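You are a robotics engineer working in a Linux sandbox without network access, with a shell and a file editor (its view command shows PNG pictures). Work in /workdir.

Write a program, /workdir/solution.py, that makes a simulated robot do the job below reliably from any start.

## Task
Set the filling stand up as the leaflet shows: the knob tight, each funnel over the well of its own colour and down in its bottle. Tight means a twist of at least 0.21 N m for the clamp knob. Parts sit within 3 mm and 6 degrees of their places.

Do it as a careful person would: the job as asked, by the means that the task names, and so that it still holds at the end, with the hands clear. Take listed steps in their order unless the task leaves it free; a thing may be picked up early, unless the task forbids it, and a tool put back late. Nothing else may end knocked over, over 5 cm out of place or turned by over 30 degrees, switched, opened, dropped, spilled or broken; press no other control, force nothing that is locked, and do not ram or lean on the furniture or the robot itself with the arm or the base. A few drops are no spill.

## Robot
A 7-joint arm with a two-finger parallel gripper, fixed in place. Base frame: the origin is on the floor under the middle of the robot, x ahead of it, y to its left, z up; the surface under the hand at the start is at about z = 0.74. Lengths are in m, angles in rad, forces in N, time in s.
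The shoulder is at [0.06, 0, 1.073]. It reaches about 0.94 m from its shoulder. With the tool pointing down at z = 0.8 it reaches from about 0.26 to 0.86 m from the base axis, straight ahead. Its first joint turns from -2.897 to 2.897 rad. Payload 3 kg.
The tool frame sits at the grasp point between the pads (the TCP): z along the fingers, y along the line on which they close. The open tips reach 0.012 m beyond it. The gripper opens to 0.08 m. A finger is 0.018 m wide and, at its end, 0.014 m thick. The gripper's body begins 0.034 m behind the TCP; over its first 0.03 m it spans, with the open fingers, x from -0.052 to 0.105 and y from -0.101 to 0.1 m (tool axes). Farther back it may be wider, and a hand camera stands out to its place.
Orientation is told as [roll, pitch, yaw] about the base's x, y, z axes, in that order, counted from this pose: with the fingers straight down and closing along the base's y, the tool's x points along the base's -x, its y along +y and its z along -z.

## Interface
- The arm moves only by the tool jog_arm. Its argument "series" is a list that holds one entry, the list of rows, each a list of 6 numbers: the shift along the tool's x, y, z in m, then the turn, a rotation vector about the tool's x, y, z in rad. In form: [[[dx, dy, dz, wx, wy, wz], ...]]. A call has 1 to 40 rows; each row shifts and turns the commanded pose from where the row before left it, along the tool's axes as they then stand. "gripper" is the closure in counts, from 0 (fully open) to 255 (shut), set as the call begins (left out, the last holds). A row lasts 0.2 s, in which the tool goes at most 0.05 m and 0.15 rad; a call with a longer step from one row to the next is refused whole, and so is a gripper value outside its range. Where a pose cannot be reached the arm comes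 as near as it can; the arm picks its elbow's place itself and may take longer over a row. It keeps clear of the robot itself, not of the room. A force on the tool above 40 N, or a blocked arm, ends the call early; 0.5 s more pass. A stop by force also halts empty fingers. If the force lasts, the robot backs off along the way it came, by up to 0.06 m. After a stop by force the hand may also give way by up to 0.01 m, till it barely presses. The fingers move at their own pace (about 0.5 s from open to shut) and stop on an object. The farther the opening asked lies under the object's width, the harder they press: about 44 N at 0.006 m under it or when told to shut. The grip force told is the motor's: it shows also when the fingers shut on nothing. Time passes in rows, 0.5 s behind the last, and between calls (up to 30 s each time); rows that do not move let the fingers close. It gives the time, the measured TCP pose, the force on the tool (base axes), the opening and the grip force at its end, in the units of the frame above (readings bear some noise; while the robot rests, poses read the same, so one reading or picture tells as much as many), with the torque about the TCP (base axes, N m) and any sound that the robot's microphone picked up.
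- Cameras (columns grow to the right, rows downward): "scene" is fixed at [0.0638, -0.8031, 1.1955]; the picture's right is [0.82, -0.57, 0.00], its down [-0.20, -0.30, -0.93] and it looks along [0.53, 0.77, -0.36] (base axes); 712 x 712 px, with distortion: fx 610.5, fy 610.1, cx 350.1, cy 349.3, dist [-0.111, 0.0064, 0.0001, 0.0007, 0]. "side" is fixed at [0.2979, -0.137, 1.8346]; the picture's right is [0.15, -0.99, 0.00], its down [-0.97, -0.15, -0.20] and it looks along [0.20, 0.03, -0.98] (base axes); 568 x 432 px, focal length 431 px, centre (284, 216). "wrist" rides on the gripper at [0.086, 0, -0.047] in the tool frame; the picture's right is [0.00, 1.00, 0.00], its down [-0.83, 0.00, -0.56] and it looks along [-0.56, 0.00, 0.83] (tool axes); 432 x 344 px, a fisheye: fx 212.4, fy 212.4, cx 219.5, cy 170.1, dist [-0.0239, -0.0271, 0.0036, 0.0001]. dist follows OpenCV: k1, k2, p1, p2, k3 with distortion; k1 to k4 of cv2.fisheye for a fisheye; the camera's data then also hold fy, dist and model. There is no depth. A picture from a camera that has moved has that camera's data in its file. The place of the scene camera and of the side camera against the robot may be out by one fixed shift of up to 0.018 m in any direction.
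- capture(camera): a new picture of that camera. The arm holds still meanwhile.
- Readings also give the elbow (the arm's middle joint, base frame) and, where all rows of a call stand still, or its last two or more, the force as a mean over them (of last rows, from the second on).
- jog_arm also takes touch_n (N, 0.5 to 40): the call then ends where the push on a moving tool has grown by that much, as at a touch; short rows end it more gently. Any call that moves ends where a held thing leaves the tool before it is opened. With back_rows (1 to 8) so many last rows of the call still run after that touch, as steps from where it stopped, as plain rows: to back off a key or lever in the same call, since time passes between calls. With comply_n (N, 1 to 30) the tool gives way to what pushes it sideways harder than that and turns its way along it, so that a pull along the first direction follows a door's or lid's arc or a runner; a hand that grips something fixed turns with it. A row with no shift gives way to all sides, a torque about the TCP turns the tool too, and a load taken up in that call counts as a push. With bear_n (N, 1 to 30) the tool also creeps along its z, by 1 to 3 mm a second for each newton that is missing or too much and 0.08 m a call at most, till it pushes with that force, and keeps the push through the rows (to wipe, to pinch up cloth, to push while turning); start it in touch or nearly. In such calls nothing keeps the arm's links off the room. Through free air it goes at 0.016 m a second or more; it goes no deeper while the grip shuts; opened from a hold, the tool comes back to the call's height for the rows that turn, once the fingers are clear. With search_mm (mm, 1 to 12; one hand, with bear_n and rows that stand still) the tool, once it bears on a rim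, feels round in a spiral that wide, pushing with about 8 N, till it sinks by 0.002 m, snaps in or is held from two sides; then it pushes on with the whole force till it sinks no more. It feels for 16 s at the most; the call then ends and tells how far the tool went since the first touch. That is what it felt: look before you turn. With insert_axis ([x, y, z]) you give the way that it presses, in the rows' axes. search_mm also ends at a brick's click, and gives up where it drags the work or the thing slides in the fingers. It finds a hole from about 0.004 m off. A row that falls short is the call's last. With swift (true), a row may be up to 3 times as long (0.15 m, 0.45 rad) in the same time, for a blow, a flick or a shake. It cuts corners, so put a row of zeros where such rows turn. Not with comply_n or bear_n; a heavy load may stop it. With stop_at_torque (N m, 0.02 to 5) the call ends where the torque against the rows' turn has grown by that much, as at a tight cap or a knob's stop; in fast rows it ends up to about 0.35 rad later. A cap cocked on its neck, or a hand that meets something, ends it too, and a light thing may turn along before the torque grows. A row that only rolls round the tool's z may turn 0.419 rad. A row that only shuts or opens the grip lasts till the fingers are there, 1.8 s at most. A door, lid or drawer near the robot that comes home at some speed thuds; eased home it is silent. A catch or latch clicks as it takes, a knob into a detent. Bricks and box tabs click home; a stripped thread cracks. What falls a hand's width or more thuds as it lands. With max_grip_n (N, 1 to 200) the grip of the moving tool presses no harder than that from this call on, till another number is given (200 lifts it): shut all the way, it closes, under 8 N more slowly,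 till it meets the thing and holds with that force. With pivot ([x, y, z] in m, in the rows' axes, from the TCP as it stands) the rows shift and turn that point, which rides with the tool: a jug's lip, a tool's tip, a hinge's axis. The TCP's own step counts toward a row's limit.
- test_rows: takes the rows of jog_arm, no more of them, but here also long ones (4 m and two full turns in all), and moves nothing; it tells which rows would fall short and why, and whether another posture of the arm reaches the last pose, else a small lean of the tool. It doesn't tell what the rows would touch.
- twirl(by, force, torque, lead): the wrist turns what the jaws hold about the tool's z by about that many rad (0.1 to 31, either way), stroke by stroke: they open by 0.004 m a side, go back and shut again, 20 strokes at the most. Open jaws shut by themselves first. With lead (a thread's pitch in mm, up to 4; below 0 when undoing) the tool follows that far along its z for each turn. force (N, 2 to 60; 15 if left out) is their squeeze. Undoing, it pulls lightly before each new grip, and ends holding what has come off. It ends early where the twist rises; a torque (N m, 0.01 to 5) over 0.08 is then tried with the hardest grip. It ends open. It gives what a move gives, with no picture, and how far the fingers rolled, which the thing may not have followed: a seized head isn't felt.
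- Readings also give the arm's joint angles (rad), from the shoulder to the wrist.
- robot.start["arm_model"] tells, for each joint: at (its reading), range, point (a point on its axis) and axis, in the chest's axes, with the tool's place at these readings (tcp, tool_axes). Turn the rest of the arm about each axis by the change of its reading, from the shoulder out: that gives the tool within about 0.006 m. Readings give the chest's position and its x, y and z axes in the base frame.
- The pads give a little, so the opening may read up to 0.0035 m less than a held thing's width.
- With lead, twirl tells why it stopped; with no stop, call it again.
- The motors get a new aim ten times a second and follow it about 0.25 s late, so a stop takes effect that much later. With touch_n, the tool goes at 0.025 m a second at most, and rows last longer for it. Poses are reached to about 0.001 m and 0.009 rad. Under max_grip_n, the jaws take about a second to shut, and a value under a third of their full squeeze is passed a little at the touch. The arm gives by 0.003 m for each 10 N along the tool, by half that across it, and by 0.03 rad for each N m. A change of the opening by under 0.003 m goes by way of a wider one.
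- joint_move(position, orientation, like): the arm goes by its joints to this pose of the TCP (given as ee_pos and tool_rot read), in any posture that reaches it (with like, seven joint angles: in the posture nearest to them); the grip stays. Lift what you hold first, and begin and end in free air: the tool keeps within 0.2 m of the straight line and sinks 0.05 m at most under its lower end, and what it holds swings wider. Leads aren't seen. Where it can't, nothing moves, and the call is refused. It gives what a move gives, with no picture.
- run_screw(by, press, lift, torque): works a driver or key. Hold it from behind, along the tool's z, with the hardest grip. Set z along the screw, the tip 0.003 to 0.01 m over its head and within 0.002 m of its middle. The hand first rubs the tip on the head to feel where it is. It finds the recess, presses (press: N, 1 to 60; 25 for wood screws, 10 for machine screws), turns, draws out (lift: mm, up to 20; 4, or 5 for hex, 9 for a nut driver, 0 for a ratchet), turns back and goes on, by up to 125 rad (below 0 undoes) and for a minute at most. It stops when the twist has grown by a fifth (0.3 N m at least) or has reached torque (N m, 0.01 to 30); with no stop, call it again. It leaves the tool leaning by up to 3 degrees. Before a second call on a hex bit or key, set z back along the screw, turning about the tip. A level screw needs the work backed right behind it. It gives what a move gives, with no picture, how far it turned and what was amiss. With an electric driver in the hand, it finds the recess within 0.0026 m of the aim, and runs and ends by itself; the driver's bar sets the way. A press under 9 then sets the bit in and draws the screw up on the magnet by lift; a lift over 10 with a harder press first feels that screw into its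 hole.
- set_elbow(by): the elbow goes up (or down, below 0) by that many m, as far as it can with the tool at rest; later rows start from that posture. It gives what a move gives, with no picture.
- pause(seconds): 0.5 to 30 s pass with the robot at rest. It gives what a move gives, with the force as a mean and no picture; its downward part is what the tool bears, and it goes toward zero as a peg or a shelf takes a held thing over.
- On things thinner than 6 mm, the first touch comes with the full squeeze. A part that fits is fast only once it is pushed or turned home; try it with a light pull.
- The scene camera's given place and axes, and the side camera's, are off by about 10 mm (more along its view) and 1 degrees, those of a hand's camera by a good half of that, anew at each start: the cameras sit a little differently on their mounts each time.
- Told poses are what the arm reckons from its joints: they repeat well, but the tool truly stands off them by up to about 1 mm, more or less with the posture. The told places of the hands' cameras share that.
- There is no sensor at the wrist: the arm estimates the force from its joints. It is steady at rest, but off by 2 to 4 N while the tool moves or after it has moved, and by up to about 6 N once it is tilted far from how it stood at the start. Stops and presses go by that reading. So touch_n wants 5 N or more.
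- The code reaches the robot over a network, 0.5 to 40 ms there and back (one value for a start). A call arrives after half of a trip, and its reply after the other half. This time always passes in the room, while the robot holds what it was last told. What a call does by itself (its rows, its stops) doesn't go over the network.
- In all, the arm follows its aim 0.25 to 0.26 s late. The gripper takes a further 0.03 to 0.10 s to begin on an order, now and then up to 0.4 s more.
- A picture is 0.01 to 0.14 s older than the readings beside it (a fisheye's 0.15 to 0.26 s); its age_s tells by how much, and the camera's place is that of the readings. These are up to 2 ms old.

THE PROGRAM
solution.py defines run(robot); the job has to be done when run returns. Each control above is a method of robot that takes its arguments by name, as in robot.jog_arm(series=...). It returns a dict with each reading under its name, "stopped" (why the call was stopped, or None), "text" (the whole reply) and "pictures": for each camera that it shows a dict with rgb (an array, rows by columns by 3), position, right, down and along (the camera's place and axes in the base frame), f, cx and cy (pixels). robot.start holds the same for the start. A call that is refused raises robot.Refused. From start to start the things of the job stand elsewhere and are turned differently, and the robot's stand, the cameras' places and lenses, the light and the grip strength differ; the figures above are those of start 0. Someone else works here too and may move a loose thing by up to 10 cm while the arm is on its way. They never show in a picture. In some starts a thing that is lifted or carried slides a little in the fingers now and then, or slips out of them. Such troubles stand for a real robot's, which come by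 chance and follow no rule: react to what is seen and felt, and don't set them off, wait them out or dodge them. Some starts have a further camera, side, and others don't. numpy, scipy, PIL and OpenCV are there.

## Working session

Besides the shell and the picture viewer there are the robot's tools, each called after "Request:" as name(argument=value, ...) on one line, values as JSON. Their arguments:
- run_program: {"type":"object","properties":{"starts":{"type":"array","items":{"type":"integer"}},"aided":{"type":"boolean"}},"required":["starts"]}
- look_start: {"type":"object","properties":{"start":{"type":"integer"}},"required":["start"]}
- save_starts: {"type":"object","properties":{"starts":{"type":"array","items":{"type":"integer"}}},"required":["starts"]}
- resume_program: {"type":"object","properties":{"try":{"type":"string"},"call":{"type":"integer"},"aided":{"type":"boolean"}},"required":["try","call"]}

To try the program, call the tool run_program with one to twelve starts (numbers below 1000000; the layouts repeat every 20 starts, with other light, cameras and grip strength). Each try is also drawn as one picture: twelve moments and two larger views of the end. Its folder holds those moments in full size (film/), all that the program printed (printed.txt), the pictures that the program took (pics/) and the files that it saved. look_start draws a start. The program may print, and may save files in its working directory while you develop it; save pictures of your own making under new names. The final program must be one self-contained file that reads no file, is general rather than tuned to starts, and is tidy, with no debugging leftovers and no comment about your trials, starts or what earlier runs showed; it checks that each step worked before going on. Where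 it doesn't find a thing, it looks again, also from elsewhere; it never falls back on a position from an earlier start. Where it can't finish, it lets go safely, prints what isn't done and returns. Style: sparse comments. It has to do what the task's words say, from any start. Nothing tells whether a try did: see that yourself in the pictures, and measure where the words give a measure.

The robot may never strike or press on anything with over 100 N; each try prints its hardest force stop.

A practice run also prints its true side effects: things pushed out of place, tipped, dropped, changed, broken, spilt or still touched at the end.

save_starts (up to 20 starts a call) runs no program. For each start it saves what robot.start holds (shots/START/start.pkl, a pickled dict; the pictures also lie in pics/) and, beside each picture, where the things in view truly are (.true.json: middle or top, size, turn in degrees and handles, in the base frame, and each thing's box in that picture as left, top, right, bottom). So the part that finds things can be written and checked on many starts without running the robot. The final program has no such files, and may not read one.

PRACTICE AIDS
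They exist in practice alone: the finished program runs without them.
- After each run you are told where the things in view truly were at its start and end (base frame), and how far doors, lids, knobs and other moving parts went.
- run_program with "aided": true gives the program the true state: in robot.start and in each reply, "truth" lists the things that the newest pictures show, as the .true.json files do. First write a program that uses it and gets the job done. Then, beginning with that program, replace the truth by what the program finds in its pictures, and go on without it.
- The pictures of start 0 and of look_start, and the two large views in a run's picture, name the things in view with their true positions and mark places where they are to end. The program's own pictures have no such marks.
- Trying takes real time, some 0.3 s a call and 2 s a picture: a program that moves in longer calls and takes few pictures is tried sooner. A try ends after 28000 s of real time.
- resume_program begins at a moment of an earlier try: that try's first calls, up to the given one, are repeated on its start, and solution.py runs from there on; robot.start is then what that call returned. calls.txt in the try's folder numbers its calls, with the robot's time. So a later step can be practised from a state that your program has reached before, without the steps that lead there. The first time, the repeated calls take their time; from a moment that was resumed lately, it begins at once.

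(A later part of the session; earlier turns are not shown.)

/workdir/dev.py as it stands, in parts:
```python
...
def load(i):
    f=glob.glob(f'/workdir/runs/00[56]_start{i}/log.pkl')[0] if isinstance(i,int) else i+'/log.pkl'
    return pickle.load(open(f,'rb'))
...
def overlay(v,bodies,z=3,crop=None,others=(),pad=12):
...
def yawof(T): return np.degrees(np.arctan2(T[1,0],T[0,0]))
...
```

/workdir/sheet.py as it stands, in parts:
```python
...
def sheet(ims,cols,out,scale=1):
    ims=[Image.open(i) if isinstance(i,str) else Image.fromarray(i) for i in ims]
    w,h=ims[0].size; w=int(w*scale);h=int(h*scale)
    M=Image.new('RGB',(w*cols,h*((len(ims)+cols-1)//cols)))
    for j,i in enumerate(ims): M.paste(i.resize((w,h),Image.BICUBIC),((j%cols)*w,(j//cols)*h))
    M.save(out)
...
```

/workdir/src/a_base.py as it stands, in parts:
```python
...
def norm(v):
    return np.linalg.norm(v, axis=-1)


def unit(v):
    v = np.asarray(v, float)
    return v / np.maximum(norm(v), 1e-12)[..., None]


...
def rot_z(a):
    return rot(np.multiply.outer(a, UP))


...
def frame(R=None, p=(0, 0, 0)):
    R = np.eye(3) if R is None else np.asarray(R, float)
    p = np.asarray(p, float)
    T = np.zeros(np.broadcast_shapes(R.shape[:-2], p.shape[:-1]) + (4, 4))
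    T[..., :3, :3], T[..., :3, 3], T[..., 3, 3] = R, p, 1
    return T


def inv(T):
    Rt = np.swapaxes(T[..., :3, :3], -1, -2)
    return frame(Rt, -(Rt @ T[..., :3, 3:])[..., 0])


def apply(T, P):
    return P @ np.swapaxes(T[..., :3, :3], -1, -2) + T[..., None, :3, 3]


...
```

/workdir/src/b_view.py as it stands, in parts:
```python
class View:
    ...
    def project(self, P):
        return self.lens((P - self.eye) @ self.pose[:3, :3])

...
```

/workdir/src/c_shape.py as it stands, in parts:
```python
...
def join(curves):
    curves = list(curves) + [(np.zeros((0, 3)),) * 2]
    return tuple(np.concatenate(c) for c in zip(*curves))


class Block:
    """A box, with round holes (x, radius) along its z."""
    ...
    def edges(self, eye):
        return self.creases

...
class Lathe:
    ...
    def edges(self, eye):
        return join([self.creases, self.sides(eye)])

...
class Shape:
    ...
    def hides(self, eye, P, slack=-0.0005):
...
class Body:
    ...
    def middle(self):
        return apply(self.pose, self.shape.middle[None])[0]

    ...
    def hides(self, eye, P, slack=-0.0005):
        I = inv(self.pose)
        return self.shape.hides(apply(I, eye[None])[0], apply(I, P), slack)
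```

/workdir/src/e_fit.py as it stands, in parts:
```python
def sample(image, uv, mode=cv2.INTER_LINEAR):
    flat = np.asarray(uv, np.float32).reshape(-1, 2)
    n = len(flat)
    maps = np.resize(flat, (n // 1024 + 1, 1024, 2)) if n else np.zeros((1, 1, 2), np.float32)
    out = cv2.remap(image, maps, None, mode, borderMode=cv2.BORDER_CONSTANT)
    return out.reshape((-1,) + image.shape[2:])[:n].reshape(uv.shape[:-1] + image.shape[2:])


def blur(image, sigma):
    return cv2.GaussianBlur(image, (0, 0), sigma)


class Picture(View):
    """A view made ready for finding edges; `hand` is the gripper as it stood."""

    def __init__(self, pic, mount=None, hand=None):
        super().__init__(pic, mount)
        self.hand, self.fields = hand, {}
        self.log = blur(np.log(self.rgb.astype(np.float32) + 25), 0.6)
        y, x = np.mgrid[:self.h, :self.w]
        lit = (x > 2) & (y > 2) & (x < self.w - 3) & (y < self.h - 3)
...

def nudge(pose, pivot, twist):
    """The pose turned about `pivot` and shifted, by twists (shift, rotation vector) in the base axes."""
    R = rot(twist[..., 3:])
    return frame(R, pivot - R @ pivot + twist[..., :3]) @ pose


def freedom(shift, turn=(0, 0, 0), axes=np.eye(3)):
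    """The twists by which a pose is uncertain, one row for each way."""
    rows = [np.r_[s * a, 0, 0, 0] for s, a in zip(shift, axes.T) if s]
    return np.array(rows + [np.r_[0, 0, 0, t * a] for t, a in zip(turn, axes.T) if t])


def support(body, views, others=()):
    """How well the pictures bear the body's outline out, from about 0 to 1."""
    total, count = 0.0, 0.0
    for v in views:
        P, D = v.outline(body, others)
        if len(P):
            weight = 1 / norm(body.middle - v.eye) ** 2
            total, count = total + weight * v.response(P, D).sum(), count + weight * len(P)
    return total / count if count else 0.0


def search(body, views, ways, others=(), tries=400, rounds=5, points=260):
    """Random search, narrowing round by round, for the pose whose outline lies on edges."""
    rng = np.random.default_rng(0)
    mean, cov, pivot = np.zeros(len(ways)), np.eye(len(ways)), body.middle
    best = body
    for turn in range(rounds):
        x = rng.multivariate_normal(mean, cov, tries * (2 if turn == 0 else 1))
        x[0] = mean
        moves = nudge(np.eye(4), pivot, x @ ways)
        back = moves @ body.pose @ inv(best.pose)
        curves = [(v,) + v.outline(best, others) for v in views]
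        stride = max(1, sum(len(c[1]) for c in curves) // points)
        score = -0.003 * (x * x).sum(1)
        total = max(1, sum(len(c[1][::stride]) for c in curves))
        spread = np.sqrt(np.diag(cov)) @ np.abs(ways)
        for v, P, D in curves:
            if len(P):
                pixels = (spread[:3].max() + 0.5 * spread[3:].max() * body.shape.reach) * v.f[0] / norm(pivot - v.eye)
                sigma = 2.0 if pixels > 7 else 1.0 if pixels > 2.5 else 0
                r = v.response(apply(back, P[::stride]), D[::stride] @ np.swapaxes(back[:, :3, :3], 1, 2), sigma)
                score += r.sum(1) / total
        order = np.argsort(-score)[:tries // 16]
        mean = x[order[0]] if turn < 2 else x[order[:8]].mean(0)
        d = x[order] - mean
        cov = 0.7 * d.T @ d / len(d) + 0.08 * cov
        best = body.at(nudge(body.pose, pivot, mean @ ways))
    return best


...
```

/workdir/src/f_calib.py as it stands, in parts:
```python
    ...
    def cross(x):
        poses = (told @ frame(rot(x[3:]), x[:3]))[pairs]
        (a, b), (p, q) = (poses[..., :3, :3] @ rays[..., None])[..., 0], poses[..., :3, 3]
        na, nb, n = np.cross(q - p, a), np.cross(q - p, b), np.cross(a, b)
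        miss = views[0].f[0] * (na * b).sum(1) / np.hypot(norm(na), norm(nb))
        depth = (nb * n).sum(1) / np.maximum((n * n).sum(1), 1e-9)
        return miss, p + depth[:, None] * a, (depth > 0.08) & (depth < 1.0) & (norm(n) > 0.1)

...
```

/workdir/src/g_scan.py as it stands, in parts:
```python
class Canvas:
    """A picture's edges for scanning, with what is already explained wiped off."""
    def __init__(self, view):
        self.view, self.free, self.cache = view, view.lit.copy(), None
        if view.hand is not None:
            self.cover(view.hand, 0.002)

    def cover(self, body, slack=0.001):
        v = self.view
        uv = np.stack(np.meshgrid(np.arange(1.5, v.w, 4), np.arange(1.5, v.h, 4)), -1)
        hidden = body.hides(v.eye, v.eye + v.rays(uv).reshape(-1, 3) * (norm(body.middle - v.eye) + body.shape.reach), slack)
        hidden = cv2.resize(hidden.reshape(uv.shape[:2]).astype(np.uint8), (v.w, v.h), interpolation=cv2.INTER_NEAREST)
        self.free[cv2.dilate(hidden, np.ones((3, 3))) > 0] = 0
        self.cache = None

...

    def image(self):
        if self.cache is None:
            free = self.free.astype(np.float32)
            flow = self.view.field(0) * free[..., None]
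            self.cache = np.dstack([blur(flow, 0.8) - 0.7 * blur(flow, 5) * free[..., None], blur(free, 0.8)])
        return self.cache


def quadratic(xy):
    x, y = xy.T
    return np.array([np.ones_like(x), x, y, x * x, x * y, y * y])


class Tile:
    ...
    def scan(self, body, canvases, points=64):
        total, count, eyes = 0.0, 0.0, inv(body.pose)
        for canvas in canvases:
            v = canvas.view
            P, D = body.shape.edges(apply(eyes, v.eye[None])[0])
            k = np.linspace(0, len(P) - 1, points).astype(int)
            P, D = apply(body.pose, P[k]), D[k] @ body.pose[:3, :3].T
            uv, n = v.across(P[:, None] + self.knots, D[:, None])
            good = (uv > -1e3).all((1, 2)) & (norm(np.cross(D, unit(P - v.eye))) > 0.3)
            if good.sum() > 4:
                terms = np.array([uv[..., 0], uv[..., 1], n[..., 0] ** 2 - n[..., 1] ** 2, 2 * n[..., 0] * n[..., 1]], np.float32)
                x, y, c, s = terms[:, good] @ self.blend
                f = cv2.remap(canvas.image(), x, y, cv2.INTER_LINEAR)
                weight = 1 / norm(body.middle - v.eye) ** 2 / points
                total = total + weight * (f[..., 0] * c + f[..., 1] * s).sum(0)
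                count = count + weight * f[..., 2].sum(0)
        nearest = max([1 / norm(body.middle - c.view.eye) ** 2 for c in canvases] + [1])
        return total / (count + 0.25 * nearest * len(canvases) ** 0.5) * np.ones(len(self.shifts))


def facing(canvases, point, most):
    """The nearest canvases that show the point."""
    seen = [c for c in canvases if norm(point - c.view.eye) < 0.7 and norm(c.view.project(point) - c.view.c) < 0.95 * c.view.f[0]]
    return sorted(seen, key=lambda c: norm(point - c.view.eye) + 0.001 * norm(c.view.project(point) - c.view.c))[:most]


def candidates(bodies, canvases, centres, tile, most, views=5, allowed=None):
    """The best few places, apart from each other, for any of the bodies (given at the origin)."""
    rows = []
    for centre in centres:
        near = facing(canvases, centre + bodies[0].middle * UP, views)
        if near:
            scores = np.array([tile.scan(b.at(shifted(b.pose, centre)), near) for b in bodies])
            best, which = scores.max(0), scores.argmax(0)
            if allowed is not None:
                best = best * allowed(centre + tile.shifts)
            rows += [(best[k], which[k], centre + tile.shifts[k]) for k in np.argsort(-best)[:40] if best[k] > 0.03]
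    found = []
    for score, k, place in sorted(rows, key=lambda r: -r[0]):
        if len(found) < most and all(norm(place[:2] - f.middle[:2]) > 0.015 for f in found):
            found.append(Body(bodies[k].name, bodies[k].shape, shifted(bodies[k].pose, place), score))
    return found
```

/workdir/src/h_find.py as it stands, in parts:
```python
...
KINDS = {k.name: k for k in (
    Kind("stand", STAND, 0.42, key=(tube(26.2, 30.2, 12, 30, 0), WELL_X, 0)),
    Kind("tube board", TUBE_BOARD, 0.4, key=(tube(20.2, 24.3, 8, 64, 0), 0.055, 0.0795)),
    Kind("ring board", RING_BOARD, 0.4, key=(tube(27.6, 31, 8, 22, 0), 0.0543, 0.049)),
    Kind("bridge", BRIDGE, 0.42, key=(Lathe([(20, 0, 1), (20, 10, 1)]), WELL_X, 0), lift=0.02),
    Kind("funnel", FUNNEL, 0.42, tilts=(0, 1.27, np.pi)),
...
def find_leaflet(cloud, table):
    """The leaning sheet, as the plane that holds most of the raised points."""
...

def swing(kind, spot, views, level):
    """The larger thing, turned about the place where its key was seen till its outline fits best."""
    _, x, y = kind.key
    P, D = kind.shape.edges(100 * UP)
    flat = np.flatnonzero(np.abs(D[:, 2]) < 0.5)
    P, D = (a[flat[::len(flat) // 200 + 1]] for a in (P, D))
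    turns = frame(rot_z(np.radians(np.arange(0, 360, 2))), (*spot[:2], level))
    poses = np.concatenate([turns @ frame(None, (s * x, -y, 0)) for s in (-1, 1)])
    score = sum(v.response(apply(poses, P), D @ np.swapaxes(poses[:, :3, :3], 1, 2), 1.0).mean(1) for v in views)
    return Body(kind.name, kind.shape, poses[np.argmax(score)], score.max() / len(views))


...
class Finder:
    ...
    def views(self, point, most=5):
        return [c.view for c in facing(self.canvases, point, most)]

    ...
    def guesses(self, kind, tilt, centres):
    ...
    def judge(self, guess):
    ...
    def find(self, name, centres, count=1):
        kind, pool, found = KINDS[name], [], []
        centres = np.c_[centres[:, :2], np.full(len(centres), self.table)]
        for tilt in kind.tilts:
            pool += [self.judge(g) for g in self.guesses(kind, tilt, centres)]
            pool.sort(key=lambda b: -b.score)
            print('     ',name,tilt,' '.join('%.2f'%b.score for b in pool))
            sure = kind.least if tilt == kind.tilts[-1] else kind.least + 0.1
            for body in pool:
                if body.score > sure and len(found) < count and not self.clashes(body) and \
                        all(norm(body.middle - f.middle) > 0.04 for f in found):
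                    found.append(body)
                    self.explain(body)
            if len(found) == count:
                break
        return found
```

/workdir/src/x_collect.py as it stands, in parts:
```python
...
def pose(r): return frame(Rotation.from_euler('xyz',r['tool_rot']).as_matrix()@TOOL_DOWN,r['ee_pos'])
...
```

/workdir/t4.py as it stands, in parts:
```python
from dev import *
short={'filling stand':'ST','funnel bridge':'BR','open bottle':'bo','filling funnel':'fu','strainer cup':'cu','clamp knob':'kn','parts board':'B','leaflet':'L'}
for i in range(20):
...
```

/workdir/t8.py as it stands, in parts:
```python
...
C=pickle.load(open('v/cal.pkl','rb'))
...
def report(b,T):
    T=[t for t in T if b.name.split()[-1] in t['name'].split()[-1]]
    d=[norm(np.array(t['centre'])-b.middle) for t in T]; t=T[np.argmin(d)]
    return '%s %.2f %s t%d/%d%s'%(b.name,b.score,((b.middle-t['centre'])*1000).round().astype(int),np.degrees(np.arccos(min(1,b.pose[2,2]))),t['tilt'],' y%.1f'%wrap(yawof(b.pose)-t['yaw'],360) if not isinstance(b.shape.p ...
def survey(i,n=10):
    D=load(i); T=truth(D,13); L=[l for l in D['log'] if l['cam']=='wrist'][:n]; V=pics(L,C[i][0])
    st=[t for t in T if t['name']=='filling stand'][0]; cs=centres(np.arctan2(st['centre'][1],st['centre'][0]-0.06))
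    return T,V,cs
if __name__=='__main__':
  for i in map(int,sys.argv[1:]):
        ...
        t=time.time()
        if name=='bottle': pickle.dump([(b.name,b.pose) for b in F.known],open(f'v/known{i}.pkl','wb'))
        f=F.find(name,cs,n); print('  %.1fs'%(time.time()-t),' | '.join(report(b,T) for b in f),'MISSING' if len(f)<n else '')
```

```bash
cd /workdir && python3 - <<'E'
s=open('src/e_fit.py').read()
a=s.index('class Picture(View)'); b=s.index('def nudge(')
s=s[:a]+'''def gradient(image):
    return [cv2.Sobel(image, cv2.CV_32F, 1 - k, k, scale=1 / 8) for k in (0, 1)]


def probe(n, clear):
    """What an edge with the outward normal n looks like in a picture's field."""
    return -n if clear else np.stack([n[..., 0] ** 2 - n[..., 1] ** 2, 2 * n[..., 0] * n[..., 1]], -1)


class Picture(View):
    """A view made ready for finding edges; `hand` is the gripper as it stood."""

    def __init__(self, pic, mount=None, hand=None):
        super().__init__(pic, mount)
        self.hand, self.fields = hand, {}
        self.log = blur(np.log(self.rgb.astype(np.float32) + 25), 0.6)
        y, x = np.mgrid[:self.h, :self.w]
        lit = (x > 2) & (y > 2) & (x < self.w - 3) & (y < self.h - 3)
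        if self.fisheye:
            lit &= np.hypot(x - self.c[0], y - self.c[1]) < self.f[0] - 4
        self.lit = lit.astype(np.uint8)
        self.grain = float(np.sqrt(np.median(sum(g * g for g in gradient(self.log)).mean(2)[lit])))

    def contrast(self):
        """Edge direction as a doubled-angle vector, near unit length on a plain edge."""
        gx, gy = gradient(self.log)
        flow = blur(np.dstack([(gx * gx - gy * gy).mean(2), (2 * gx * gy).mean(2), (gx * gx + gy * gy).mean(2)]), 0.7)
        return flow[..., :2] / (flow[..., 2:] + (2 * self.grain + 0.006) ** 2)

    def veil(self):
        """A vector that points into glass, which turns warm ground greyer and grey ground warmer."""
        blue = self.log[..., 2] - self.log[..., 0]
        grey = np.clip((blur(blue, 3) + 0.16) / 0.12, 0, 1)[..., None]
        cool, warm = (np.dstack(gradient(blur(c, 0.6) - 0.8 * blur(c, 3))) for c in (blue, 0.5 * self.log[..., 1] - blue))
        g = (1 - grey) * cool + grey * warm
        size = norm(g)[..., None]
        noise = 2.5 * np.median(size[self.lit > 0]) + 0.001
        return g / np.hypot(size, noise) / (1 + (size / 0.05) ** 2)

    def field(self, clear, sigma=0):
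        if (clear, sigma) not in self.fields:
            self.fields[clear, sigma] = blur(self.field(clear), sigma) if sigma else \\
                ((self.veil() if clear else self.contrast()) * self.lit[..., None]).astype(np.float32)
        return self.fields[clear, sigma]

    def sees(self, P, others=()):
        seen = sample(self.lit, self.project(P), cv2.INTER_NEAREST) > 0
        for body, slack in [(self.hand, 0.002)] * (self.hand is not None) + [(b, 0.001) for b in others]:
            k = np.flatnonzero(seen)
            if len(k):
                seen[k] = ~body.hides(self.eye, P[k], slack)
        return seen

    def outline(self, body, others=()):
        P, D = body.shape.edges(apply(inv(body.pose), self.eye[None])[0])
        P, D = apply(body.pose, P), D @ body.pose[:3, :3].T
        keep = self.sees(P, others) & (norm(np.cross(D, unit(P - self.eye))) > 0.3)
        return P[keep], D[keep]

    def across(self, P, D):
        uv = self.project(P)
        t = unit(self.project(P + 0.0003 * D) - uv)
        return uv, t[..., ::-1] * [-1, 1]

    def response(self, P, D, clear=False, sigma=0):
        uv, n = self.across(P, D)
        return (sample(self.field(clear, sigma), uv) * probe(n, clear)).sum(-1)

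    def nearest_edge(self, uv, n, spread, clear):
        s = np.arange(-8, 8.01, 0.5)
        along = n[:, None, None, ::-1] * [-1, 1] * np.array([-1.2, 0, 1.2])[:, None]
        line = uv[:, None, None] + s[:, None, None] * n[:, None, None] + along
        if clear:
            g, noise = np.maximum(-(sample(self.field(True), line).mean(2) * n[:, None]).sum(2), 0), 0.4
        else:
            g = (np.gradient(sample(self.log, line, cv2.INTER_CUBIC).mean(2), 0.5, axis=1) ** 2).mean(2)
            g, noise = np.sqrt(g), 2 * self.grain + 0.01
        g = np.sqrt(ndimage.gaussian_filter1d(g * g, 1.2 if clear else 0.6, axis=1))
        a, b, c = g[:, :-2], g[:, 1:-1], g[:, 2:]
        strength = b * b / (b * b + noise ** 2) * ((b > a) & (b >= c))
        at = s[1:-1] + 0.25 * (a - c) / np.minimum(a - 2 * b + c, -1e-9) * (strength > 0)
        k = np.argmax(strength * b ** 0.3 * np.exp(-0.5 * (at / spread) ** 2), 1)
        rows = np.arange(len(uv))
        return at[rows, k], strength[rows, k]


'''+s[b:]
s=s.replace('''    total, count = 0.0, 0.0
    for v in views:
        P, D = v.outline(body, others)
        if len(P):
            weight = 1 / norm(body.middle - v.eye) ** 2
            total, count = total + weight * v.response(P, D).sum(), count + weight * len(P)
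    return total / count if count else 0.0''','''    total, count = 0.0, 30.0
    for v in views:
        P, D = v.outline(body, others)
        if len(P):
            pixels = 0.003 * v.f[0] / max(norm(body.middle - v.eye), 0.2)
            total, count = total + pixels * v.response(P, D, body.shape.clear).sum(), count + pixels * len(P)
    return total / count''')
s=s.replace('''                r = v.response(apply(back, P[::stride]), D[::stride] @ np.swapaxes(back[:, :3, :3], 1, 2), sigma)
                score += r.sum(1) / total''','''                turned = D[::stride] @ np.swapaxes(back[:, :3, :3], 1, 2)
                score += v.response(apply(back, P[::stride]), turned, body.shape.clear, sigma).sum(1) / total''')
open('src/e_fit.py','w').write(s)
s=open('src/g_scan.py').read()
s=s.replace("view, view.lit.copy(), None","view, view.lit.copy(), {}").replace("self.cache = None","self.cache = {}")
a=s.index("    def image(self)"); b=s.index("def quadratic")
s=s[:a]+'''    def image(self, clear):
        if clear not in self.cache:
            free = self.free.astype(np.float32)[..., None]
            flow = self.view.field(clear) * free
            self.cache = {clear: blur(np.dstack([flow - 0.7 * blur(flow, 5) * free, free]), 0.8)}
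        return self.cache[clear]


'''+s[b:]
s=s.replace('''                terms = np.array([uv[..., 0], uv[..., 1], n[..., 0] ** 2 - n[..., 1] ** 2, 2 * n[..., 0] * n[..., 1]], np.float32)
                x, y, c, s = terms[:, good] @ self.blend
                f = cv2.remap(canvas.image(), x, y, cv2.INTER_LINEAR)''','''                terms = np.concatenate([uv, probe(n, body.shape.clear)], -1)[good].astype(np.float32)
                x, y, c, s = np.moveaxis(terms, -1, 0) @ self.blend
                f = cv2.remap(canvas.image(body.shape.clear), x, y, cv2.INTER_LINEAR)''')
s=s.replace("0.25 * nearest * len(canvases) ** 0.5","0.5 * nearest")
open('src/g_scan.py','w').write(s)
s=open('src/h_find.py').read()
s=s.replace("1, 2), 1.0).mean(1)","1, 2), sigma=1.0).mean(1)")
open('src/h_find.py','w').write(s)
E
cat > t9.py <<'E'
from t8 import *
for i in map(int,sys.argv[1:]):
    T,V,cs=survey(i)
    try: K=pickle.load(open(f'v/known{i}.pkl','rb'))
    except Exception: continue
    K=[Body(n,LEAFLET if n=='leaflet' else KINDS[n].shape,p) for n,p in K]
    F=Finder(V,0.74,K); kind=KINDS['bottle']
    A=np.array([b.middle[:2] for b in K if b.name in('stand','ring board','tube board')]); cs=cs[norm(cs[:,None]-A).min(1)<0.4]
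    rb=[b for b in K if b.name=='ring board'][0]; P=apply(rb.pose,np.array([[0,-0.02,0.008],[0.07,-0.02,0.008],[-0.07,-0.02,0.008]])); c=np.concatenate([sample(v.log,v.project(P)) for v in F.views(rb.middle)])
    print(i,len(cs),'board chroma',np.median(c[:,2]-c[:,0]).round(2),[t['tilt'] for t in T if t['name']=='open bottle'])
    for tilt in kind.tilts:
        t=time.time(); G=F.guesses(kind,tilt,np.c_[cs,np.full(len(cs),0.74)])
        print('  %.1fs'%(time.time()-t),' | '.join('%.2f>'%g.score+report(F.judge(g),T)[7:] for g in G))
E
(python3 t9.py 1 17 9 > v/o1.txt & python3 t9.py 6 12 14 > v/o2.txt; wait; cat v/o1.txt v/o2.txt)
```

```text
1 95 board chroma -0.02 [90, 0]
  1.0s 0.15>0.25 [ 18 290  54] t0/90 | 0.14>0.22 [ 19 252  47] t0/90 | 0.13>0.16 [ 164 -410    6] t0/0 | 0.13>0.24 [-69 269  58] t0/90 | 0.13>0.19 [ 40 267  61] t0/90
  9.7s 0.23>0.00 [ 225 -393  -51] t91/0 | 0.21>0.32 [-6  1  3] t84/90 | 0.19>0.24 [-203  -24   -1] t94/90 | 0.19>0.00 [ 214 -390  -50] t98/0 | 0.18>0.00 [ 255 -379  -51] t78/0
17 91 board chroma -0.01 [90, 90]
  0.8s 0.16>0.00 [-301 -490   52] t0/90 | 0.15>0.00 [-279 -481   54] t0/90 | 0.13>0.11 [ 26 -50  53] t0/90 | 0.13>0.00 [-277 -486   57] t0/90 | 0.12>0.15 [-142 -800   57] t0/90
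  9.7s 0.29>0.33 [ 0  0 -3] t91/90 | 0.21>0.22 [-9 34  2] t73/90 | 0.20>0.27 [-4 -2  3] t81/90 | 0.18>0.24 [ 12 -28  -3] t86/90 | 0.18>0.27 [-150   90   -3] t92/90
9 88 board chroma -0.0 [82, 0]
  0.9s 0.16>0.31 [ 234 -311   38] t0/82 | 0.15>0.28 [ 0 -1  4] t1/0 | 0.15>0.20 [ 199 -312   50] t0/82 | 0.14>0.19 [ 186 -310   47] t0/82 | 0.14>0.12 [ 142 -311   45] t0/82
  9.5s 0.31>0.40 [ 1 -2  2] t82/82 | 0.27>0.35 [ 2 34 -1] t94/82 | 0.24>0.30 [  1 -15   0] t89/82 | 0.23>0.30 [ 3 13 -2] t95/82 | 0.21>0.27 [ 1 60  2] t87/82
6 88 board chroma 0.12 [0, 0]
  1.0s 0.27>0.43 [ 0 -1  1] t0/0 | 0.10>0.10 [-39 187   1] t0/0 | 0.09>0.21 [374 159   1] t1/0 | 0.09>0.11 [-268 -674    2] t0/0 | 0.09>0.15 [ -8 -28   9] t0/0
  9.7s 0.17>0.27 [363 218 -49] t91/0 | 0.16>0.00 [157  51 -46] t92/0 | 0.15>0.39 [221 184 -53] t93/0 | 0.15>0.22 [363 259 -48] t93/0 | 0.15>0.19 [226 106 -45] t87/0
12 89 board chroma 0.04 [90, 0]
  1.1s 0.24>0.35 [1 2 5] t1/0 | 0.12>0.17 [ 120 -505   54] t1/90 | 0.12>0.35 [ 1 -2 10] t1/0 | 0.12>0.00 [  94 -524   50] t0/90 | 0.11>0.14 [103 152  -2] t0/0
  9.4s 0.18>0.00 [ 134 -476    5] t87/90 | 0.17>0.22 [-221  254  -50] t85/0 | 0.17>0.18 [ 139 -494    2] t93/90 | 0.16>0.00 [ 124 -482    8] t88/90 | 0.16>0.30 [ 1 -1  4] t91/90
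14 81 board chroma 0.11 [0, 0]
  0.8s 0.29>0.40 [ 0 -1  1] t0/0 | 0.24>0.24 [0 0 0] t0/0 | 0.13>0.00 [  90 -379    7] t0/0 | 0.13>0.00 [  79 -352    1] t0/0 | 0.13>0.00 [ 103 -373    2] t0/0
  8.7s 0.19>0.13 [ -9  85 -59] t90/0 | 0.19>0.22 [  5 141 -48] t86/0 | 0.18>0.00 [ 150 -348  -47] t87/0 | 0.17>0.16 [-44  84 -56] t77/0 | 0.17>0.00 [  80 -326  -51] t98/0
```

```bash
cd /workdir && cat > t10.py <<'E'
from t8 import *
ims=[]
for i in map(int,sys.argv[1:]):
    T,V,cs=survey(i)
    K=pickle.load(open(f'v/known{i}.pkl','rb'))
    K=[Body(n,LEAFLET if n=='leaflet' else KINDS[n].shape,p) for n,p in K]
    F=Finder(V,0.74,K); kind=KINDS['bottle']
    A=np.array([b.middle[:2] for b in K if b.name in('stand','ring board','tube board')]); cs=cs[norm(cs[:,None]-A).min(1)<0.4]
    G=F.guesses(kind,0,np.c_[cs,np.full(len(cs),0.74)])
    for k in (2,7,5):
        c=F.canvases[k]; f=c.image(True); h=np.dstack([(np.arctan2(f[...,1],f[...,0])%(2*np.pi))*90/np.pi,np.full(f.shape[:2],255),np.clip(norm(f[...,:2])*400,0,255)]).astype(np.uint8)
        ims.append(overlay(c.view,G,2)); ims.append(cv2.resize(cv2.cvtColor(h,cv2.COLOR_HSV2RGB),None,fx=2,fy=2))
sheet(ims,2,'v/a.png',0.85)
E
python3 t10.py 1
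```

```text
(no output)
```

View /workdir/v/a.png

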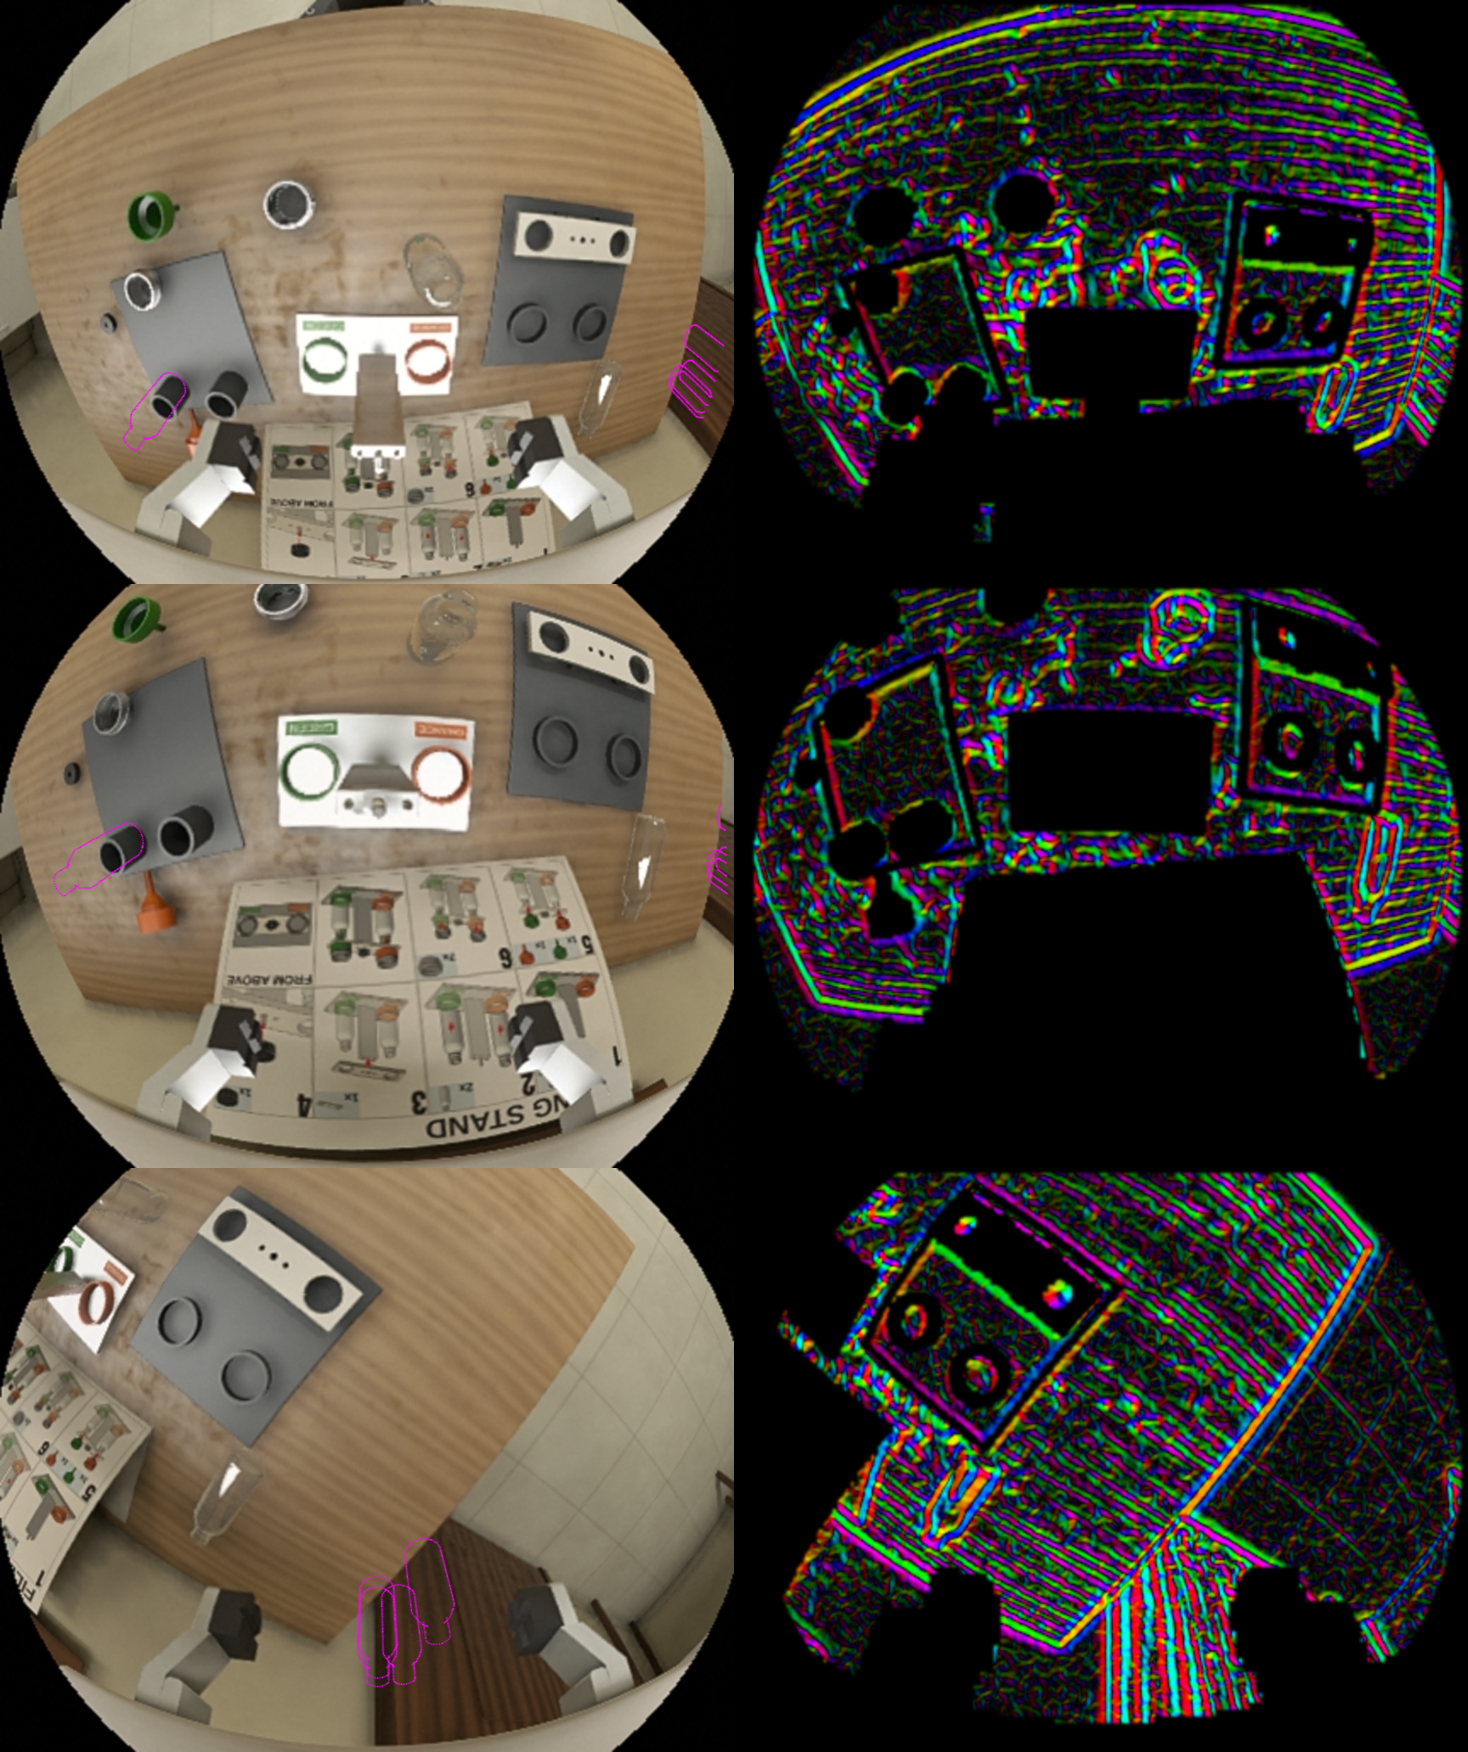

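```bash
cd /workdir && python3 - <<'E'
s=open('src/h_find.py').read()
s=s.replace('''def swing(''','''def find_table(canvases, leaflet, level):
    """The table top as a slab; its four edges are sought around the leaflet, which stands at the back."""
    spans = ((1, np.arange(-0.95, -0.4, 0.003), (-0.4, 0.4)), (1, np.arange(0.1, 0.4, 0.003), (-0.5, 0.5)),
             (0, np.arange(-1.2, -0.3, 0.003), (-0.45, 0.1)), (0, np.arange(0.3, 1.2, 0.003), (-0.45, 0.1)))

    def edge(pose, k, offsets, span):
        P = np.zeros((len(offsets), 40, 3))
        P[..., k], P[..., 1 - k] = offsets[:, None], np.linspace(*span, 40)
        P, total, count = apply(pose, P), 0.0, 20.0
        for c in canvases:
            uv, n = c.view.across(P, pose[:3, 1 - k])
            f = sample(c.image(False), uv) * (norm(P - c.view.eye) < 0.8)[..., None]
            total, count = total + (f[..., :2] * probe(n, False)).sum((1, 2)), count + f[..., 2].sum(1)
        score = total / count
        return score.max(), offsets[np.argmax(score)] if score.max() > 0.12 else offsets[np.argmin(np.abs(offsets))]

    poses = frame(leaflet.pose[:3, :3] @ rot_z(np.radians(np.arange(-9, 9.1, 0.75))), (*leaflet.pose[:2, 3], level))
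    pose = max(poses, key=lambda T: edge(T, *spans[0])[0])
    print([round(edge(pose, *s)[0],2) for s in spans])
    front, back, left, right = (edge(pose, *s)[1] for s in spans)
    return Body("table", Shape(Block((right - left, back - front, 0.04), (0, 0, -0.02), step=0.1)),
                pose @ frame(None, ((left + right) / 2, (front + back) / 2, 0)))


def swing(''')
open('src/h_find.py','w').write(s)
E
cat > t11.py <<'E'
from t8 import *
for i in map(int,sys.argv[1:]):
    T,V,cs=survey(i)
    lf=find_leaflet(C[i][1],0.74); lf=fit(lf,V,freedom((0.015,0.002,0),(0,0,0.005),lf.pose[:3,:3]))
    F=Finder(V,0.74,[lf]); t=time.time(); tb=find_table(F.canvases,lf,0.74)
    I=inv(tb.pose); Q=apply(I,np.array([t['centre'] for t in T if t['name']!='leaflet']))
    print(i,'%.1fs'%(time.time()-t),(tb.shape.hi*2)[:2],tb.pose[:2,3],round(yawof(tb.pose),1),'robot',apply(I,np.zeros((1,3)))[0,:2],'leaf',apply(I,lf.pose[None,:3,3])[0,:2],'parts',Q.min(0)[:2].round(2),Q.max(0)[:2].round(2))
E
(python3 t11.py $(seq 0 9) > v/o1.txt & python3 t11.py $(seq 10 19) > v/o2.txt; wait; cat v/o1.txt v/o2.txt | sed 's/np.float64//g' | paste - -)
```

```text
[(0.48), (0.23), (0.5), (0.36)]	0 0.6s [1.302 0.801] [ 0.6509 -0.0496] -90.4 robot [-0.0455 -0.6512] leaf [-0.009   0.1715] parts [-0.37 -0.22] [0.34 0.18]
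[(0.5), (0.26), (0.52), (0.41)]	1 0.6s [1.299 0.801] [ 0.648  -0.1002] -90.0 robot [-0.1001 -0.648 ] leaf [-0.0465  0.1745] parts [-0.39 -0.18] [0.4  0.21]
[(0.42), (0.19), (0.49), (0.38)]	2 0.7s [1.299 0.804] [0.566  0.4948] -45.3 robot [-0.0464 -0.7504] leaf [-0.0375  0.179 ] parts [-0.44 -0.2 ] [0.39 0.11]
[(0.47), (0.24), (0.43), (0.33)]	3 0.6s [1.302 0.804] [0.3546 0.6374] -45.2 robot [ 0.2027 -0.7007] leaf [0.027 0.158] parts [-0.27 -0.29] [0.37 0.17]
[(0.45), (0.22), (0.48), (0.32)]	4 0.7s [1.299 0.801] [ 0.6508 -0.1493] -90.3 robot [-0.1456 -0.6516] leaf [0.0615 0.1625] parts [-0.31 -0.23] [0.44 0.08]
[(0.47), (0.26), (0.51), (0.34)]	5 0.6s [1.302 0.807] [ 0.6509 -0.0501] -89.8 robot [-0.0525 -0.6507] leaf [0.042  0.1745] parts [-0.36 -0.18] [0.46 0.18]
[(0.42), (0.25), (0.47), (0.34)]	6 0.6s [1.296 0.801] [ 0.6488 -0.199 ] -89.6 robot [-0.2032 -0.6475] leaf [-0.006   0.1685] parts [-0.27 -0.26] [0.32 0.07]
[(0.46), (0.21), (0.49), (0.32)]	7 0.6s [1.299 0.798] [0.5667 0.422 ] -45.2 robot [-0.1001 -0.6995] leaf [0.0015 0.182 ] parts [-0.47 -0.22] [0.28 0.12]
[(0.45), (0.25), (0.47), (0.34)]	8 0.6s [1.296 0.801] [0.651  0.0002] -90.3 robot [ 0.0031 -0.651 ] leaf [-0.06    0.1565] parts [-0.36 -0.21] [0.32 0.2 ]
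[(0.44), (0.26), (0.44), (0.35)]	9 0.6s [1.293 0.795] [0.6488 0.2498] -90.0 robot [ 0.2493 -0.649 ] leaf [0.0105 0.1595] parts [-0.32 -0.14] [0.42 0.18]
[(0.44), (0.22), (0.47), (0.34)]	10 0.7s [1.296 0.798] [0.5297 0.459 ] -45.4 robot [-0.0455 -0.6994] leaf [-0.057  0.176] parts [-0.44 -0.27] [0.43 0.04]
[(0.45), (0.25), (0.5), (0.28)]	11 0.7s [1.296 0.801] [ 0.6506 -0.1498] -89.9 robot [-0.1507 -0.6504] leaf [-0.021   0.1685] parts [-0.39 -0.2 ] [0.39 0.12]
[(0.46), (0.18), (0.43), (0.29)]	12 0.7s [1.299 0.804] [ 0.6519 -0.0499] -89.7 robot [-0.053  -0.6517] leaf [0.0165 0.179 ] parts [-0.32 -0.2 ] [0.45 0.23]
[(0.47), (0.26), (0.5), (0.3)]	13 0.7s [1.296 0.801] [ 0.6505 -0.0509] -89.7 robot [-0.0547 -0.6502] leaf [0.012  0.1715] parts [-0.35 -0.2 ] [0.42 0.21]
[(0.45), (0.19), (0.46), (0.32)]	14 0.7s [1.296 0.801] [0.7492 0.2493] -89.7 robot [ 0.246  -0.7503] leaf [-0.006   0.1685] parts [-0.3  -0.18] [0.4  0.16]
[(0.48), (0.22), (0.51), (0.38)]	15 0.7s [1.296 0.801] [ 0.6517 -0.0984] -90.1 robot [-0.0973 -0.6518] leaf [0.009  0.1535] parts [-0.45 -0.17] [0.43 0.18]
[(0.44), (0.21), (0.46), (0.33)]	16 0.7s [1.299 0.804] [0.5659 0.4257] -44.8 robot [-0.1018 -0.7008] leaf [-0.0135  0.173 ] parts [-0.31 -0.2 ] [0.4  0.19]
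[(0.52), (0.27), (0.5), (0.34)]	17 0.6s [1.296 0.801] [ 0.6488 -0.0511] -89.9 robot [-0.0525 -0.6487] leaf [0.015  0.1715] parts [-0.35 -0.16] [0.39 0.15]
[(0.48), (0.24), (0.5), (0.36)]	18 0.6s [1.296 0.801] [0.6498 0.0005] -90.1 robot [ 0.002  -0.6498] leaf [0.012  0.1565] parts [-0.28 -0.22] [0.32 0.21]
[(0.46), (0.22), (0.47), (0.34)]	19 0.6s [1.302 0.804] [0.5658 0.4241] -44.7 robot [-0.1036 -0.6994] leaf [0.045 0.167] parts [-0.4  -0.17] [0.39 0.16]
```

```bash
cd /workdir && python3 - <<'E'
s=open('src/h_find.py').read()
s=s.replace("    print([round(edge(pose, *s)[0],2) for s in spans])\n","")
s=s.replace('''def swing(''','''def spread_over(table, step, inset):
    x, y = (np.linspace(-h, h, int(np.ceil(2 * h / step)) + 1) for h in table.shape.hi[:2] - inset)
    return apply(table.pose, np.stack(np.meshgrid(x, y, [0.0]), -1).reshape(-1, 3))


def swing(''')
s=s.replace("            print('     ',name,tilt,' '.join('%.2f'%b.score for b in pool))\n","            self.pool = pool\n")
open('src/h_find.py','w').write(s)
s=open('src/g_scan.py').read()
s=s.replace("norm(place[:2] - f.middle[:2]) > 0.015","norm(place[:2] - f.middle[:2]) > 0.03")
open('src/g_scan.py','w').write(s)
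s=open('t8.py').read()
s=s[:s.index("if __name__")]+'''def known(i):
    K,(tp,hi)=pickle.load(open(f'v/known{i}.pkl','rb'))
    return [Body(n,LEAFLET if n=='leaflet' else KINDS[n].shape,p,0.7,c) for n,p,c in K],Body('table',Shape(Block((hi[0]*2,hi[1]*2,0.04),(0,0,-0.02),step=0.1)),tp)
if __name__=='__main__':
  for i in map(int,sys.argv[1:]):
    T,V,cs=survey(i); t=time.time()
    lf=find_leaflet(C[i][1],0.74); lf=fit(lf,V,freedom((0.015,0.002,0),(0,0,0.005),lf.pose[:3,:3]))
    F=Finder(V,0.74,[lf]); tb=find_table(F.canvases,lf,0.74); cs=spread_over(tb,0.094,0.1); out=[]
    for name,n in (('stand',1),('tube board',1),('ring board',1),('bridge',1),('funnel',2),('cup',2),('knob',1)):
        f=F.find(name,cs,n); rest=[b.score for b in F.pool if all(norm(b.middle-x.middle)>0.03 for x in f)]
        bad=[b for b in f if min(norm(np.array(t['centre'])-b.middle) for t in T)>0.005]
        out.append(' | '.join(report(b,T) if b in bad else '%s %.2f'%(name[:4],b.score) for b in f)+(' MISSING' if len(f)<n else '')+' (%.2f)'%max(rest+[0]))
    print(i,'%.0fs'%(time.time()-t),'; '.join(out),flush=True)
    pickle.dump(([(b.name,b.pose,b.tint) for b in F.known],(tb.pose,tb.shape.hi)),open(f'v/known{i}.pkl','wb'))
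'''
open('t8.py','w').write(s)
E
export OMP_NUM_THREADS=1 OPENBLAS_NUM_THREADS=1; (python3 t8.py $(seq 0 9) > v/o1.txt & python3 t8.py $(seq 10 19) > v/o2.txt; wait; cat v/o1.txt v/o2.txt)
```

```text
0 28s stan 0.76 (0.00); tube 0.69 (0.27); ring 0.54 (0.33); brid 0.86 (0.29); funn 0.82 | funn 0.80 (0.56); cup 0.77 | cup 0.73 (0.34); knob 0.51 [111  91  15] t96/0 (0.51)
1 46s stan 0.74 (0.25); tube 0.72 (0.35); ring 0.53 (0.00); brid 0.86 (0.23); funn 0.81 | funn 0.55 (0.51); cup 0.81 | cup 0.76 (0.37); knob 0.47 (0.38)
2 32s stan 0.72 (0.30); tube 0.65 (0.33); ring 0.51 (0.31); brid 0.85 (0.24); funn 0.69 | funn 0.58 (0.46); cup 0.83 | cup 0.76 (0.73); knob 0.59 (0.19)
3 28s stan 0.73 (0.29); tube 0.67 (0.31);  MISSING (0.38); brid 0.82 (0.35); funn 0.72 | funn 0.68 (0.47); cup 0.84 | cup 0.74 [-1 -1  8] t5/0 (0.53); knob 0.49 (0.35)
4 28s stan 0.72 (0.00); tube 0.66 (0.33); ring 0.45 (0.23); brid 0.85 (0.25); funn 0.69 | funnel 0.62 [2 0 5] t0/0 c-0.19 (0.34); cup 0.79 | cup 0.67 (0.21);  MISSING (0.40)
5 29s stan 0.76 (0.00); tube 0.76 (0.34); ring 0.54 (0.25); brid 0.87 (0.23); funn 0.76 | funn 0.70 (0.49); cup 0.82 | cup 0.69 (0.32);  MISSING (0.41)
6 20s stan 0.78 (0.34); tube 0.45 (0.26); ring 0.48 (0.30); brid 0.85 (0.35); funn 0.70 | funn 0.69 (0.40); cup 0.81 | cup 0.71 (0.28); knob 0.61 (0.26)
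7 29s stan 0.77 (0.00); tube 0.72 (0.21); ring 0.53 (0.28); brid 0.85 (0.30); funn 0.77 | funn 0.76 (0.28); cup 0.76 | cup 0.74 (0.72);  MISSING (0.39)
8 29s stan 0.73 (0.00); tube 0.73 (0.40); ring 0.43 (0.33); brid 0.86 (0.37); funn 0.77 | funn 0.76 (0.38); cup 0.79 | cup 0.78 (0.00);  MISSING (0.42)
9 18s stan 0.73 (0.00); tube 0.66 (0.32); ring 0.52 (0.32); brid 0.84 (0.31); funn 0.77 | funn 0.70 (0.48); cup 0.79 | cup 0.73 (0.66); knob 0.54 (0.35)
10 19s stan 0.76 (0.00); tube 0.63 (0.32); ring 0.52 (0.28); brid 0.85 (0.31); funn 0.77 | funn 0.72 (0.39); cup 0.80 | cup 0.77 (0.39); knob 0.68 (0.61)
11 29s stan 0.73 (0.29); tube 0.69 (0.23); ring 0.47 (0.25); brid 0.86 (0.22); funn 0.77 | funn 0.68 (0.62); cup 0.78 | cup 0.71 (0.34); knob 0.49 [ 67 172   9] t94/0 (0.44)
12 30s stan 0.73 (0.00); tube 0.62 (0.36); ring 0.45 (0.00); brid 0.85 (0.25); funn 0.68 | funnel 0.57 [2 0 5] t0/0 c-0.28 (0.41); cup 0.78 [2 0 5] t5/0 | cup 0.74 [ 98 666   1] t8/0 (0.68); knob 0.62 [ 36 390   7] t99/0 (0.51)
13 26s stan 0.73 (0.00); tube 0.71 (0.27); ring 0.52 (0.39); brid 0.86 (0.24); funn 0.71 | funn 0.67 (0.41); cup 0.81 | cup 0.78 (0.27); knob 0.52 [158 319   5] t98/0 (0.41)
14 45s stan 0.73 (0.00); tube 0.70 (0.37); ring 0.52 (0.30); brid 0.81 (0.28); funn 0.70 | funn 0.55 (0.44); cup 0.80 | cup 0.65 (0.56); knob 0.61 [189 612  10] t80/0 (0.52)
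15 30s stan 0.74 (0.33); tube 0.74 (0.41); ring 0.52 (0.32); brid 0.86 (0.24); funn 0.74 | funn 0.69 (0.42); cup 0.81 | cup 0.76 (0.73); knob 0.51 [-68 381   4] t9/9 (0.47)
16 31s stan 0.73 (0.00); tube 0.67 (0.00); ring 0.47 (0.24); brid 0.85 (0.36); funn 0.64 | funn 0.64 (0.45); cup 0.77 [1 1 6] t5/0 | cup 0.68 (0.19); knob 0.44 (0.32)
17 19s stan 0.77 (0.00); tube 0.69 (0.23); ring 0.55 (0.28); brid 0.86 (0.27); funn 0.77 | funn 0.75 (0.48); cup 0.81 | cup 0.66 (0.29); knob 0.55 (0.25)
18 32s stan 0.78 (0.00); tube 0.68 (0.00); ring 0.50 (0.28); brid 0.86 (0.34); funn 0.75 | funn 0.70 (0.43); cup 0.82 | cup 0.79 (0.50);  MISSING (0.39)
19 55s stan 0.73 (0.00); tube 0.69 (0.42); ring 0.50 (0.00); brid 0.86 (0.25); funn 0.73 | funnel 0.49 [-121   38   -3] t179/0 c0.03 (0.44); cup 0.56 | cup 0.48 [-242  506    9] t169/0 (0.45); knob 0.63 (0.33)
```

```bash
cd /workdir && cat > t10.py <<'E'
from t8 import *
ims=[]
for i,name in ((0,'knob'),(4,'knob'),(5,'knob'),(7,'knob'),(8,'knob'),(12,'knob'),(14,'knob'),(15,'knob'),(18,'knob'),(12,'cup'),(19,'funnel'),(19,'cup')):
    T,V,cs=survey(i); K,tb=known(i); cv=[Canvas(v) for v in V]
    fs=[b for b in K if b.name==name][-1:]
    ts=[t for t in T if name in t['name']]; t=max(ts,key=lambda t:min([norm(b.middle-t['centre']) for b in K if b.name==name]+[9]))
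    sh=KINDS[name].shape; b=Body(name,sh,frame(None,np.array(t['centre'])-sh.middle))
    for bb,n in ((b,4),(fs[0] if fs else b,2)):
        vs=[c.view for c in facing(cv,bb.middle,n)]
        for v in vs:
            ims.append(overlay(v,[bb],3,130,pad=22) if len(ims)%2 else cv2.warpAffine(v.rgb,np.c_[np.eye(2)*3,65-3*v.project(bb.middle)],(130,130),flags=cv2.INTER_CUBIC))
        ims+=[np.zeros((130,130,3),np.uint8)]*(n-len(vs))
    print(i,name,t['centre'],t['tilt'],[round(support(b,[c.view]),2) for c in facing(cv,b.middle,5)])
sheet(ims,12,'v/a.png',1.0)
E
python3 t10.py
```

```text
0 knob [0.833, -0.347, 0.749] 0 [np.float64(0.37), np.float64(0.33), np.float64(0.44), np.float64(0.38), 0.0]
4 knob [0.732, -0.155, 0.749] 0 [np.float64(0.32), np.float64(0.33), np.float64(0.29), np.float64(0.3), np.float64(0.39)]
5 knob [0.584, -0.393, 0.757] 0 [np.float64(0.27), np.float64(0.48), np.float64(0.36), np.float64(0.27), np.float64(0.33)]
7 knob [0.706, 0.277, 0.757] 0 [np.float64(0.34), np.float64(0.29), np.float64(0.38), np.float64(0.36), np.float64(0.43)]
8 knob [0.651, -0.251, 0.757] 0 [np.float64(0.2), np.float64(0.37), np.float64(0.36), np.float64(0.4), np.float64(0.35)]
12 knob [0.479, -0.108, 0.749] 0 [np.float64(0.42), np.float64(0.46), np.float64(0.42), np.float64(0.38), np.float64(0.26)]
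14 knob [0.732, -0.148, 0.749] 0 [np.float64(0.43), np.float64(0.37), np.float64(0.52), np.float64(0.33), np.float64(0.29)]
15 knob [0.642, -0.248, 0.75] 9 [np.float64(0.35), np.float64(0.34), np.float64(0.18), np.float64(0.32), np.float64(0.46)]
18 knob [0.611, -0.237, 0.757] 0 [np.float64(0.36), np.float64(0.28), np.float64(0.33), np.float64(0.41), np.float64(0.27)]
12 cup [0.542, -0.496, 0.756] 0 [np.float64(0.75), np.float64(0.54), np.float64(0.53), np.float64(0.48), np.float64(0.45)]
19 funnel [0.309, 0.548, 0.765] 0 [np.float64(0.19), np.float64(0.04), np.float64(0.23), np.float64(0.03), np.float64(0.01)]
19 cup [0.573, 0.178, 0.756] 0 [np.float64(0.76), np.float64(0.77), np.float64(0.63), np.float64(0.75), np.float64(0.64)]
```

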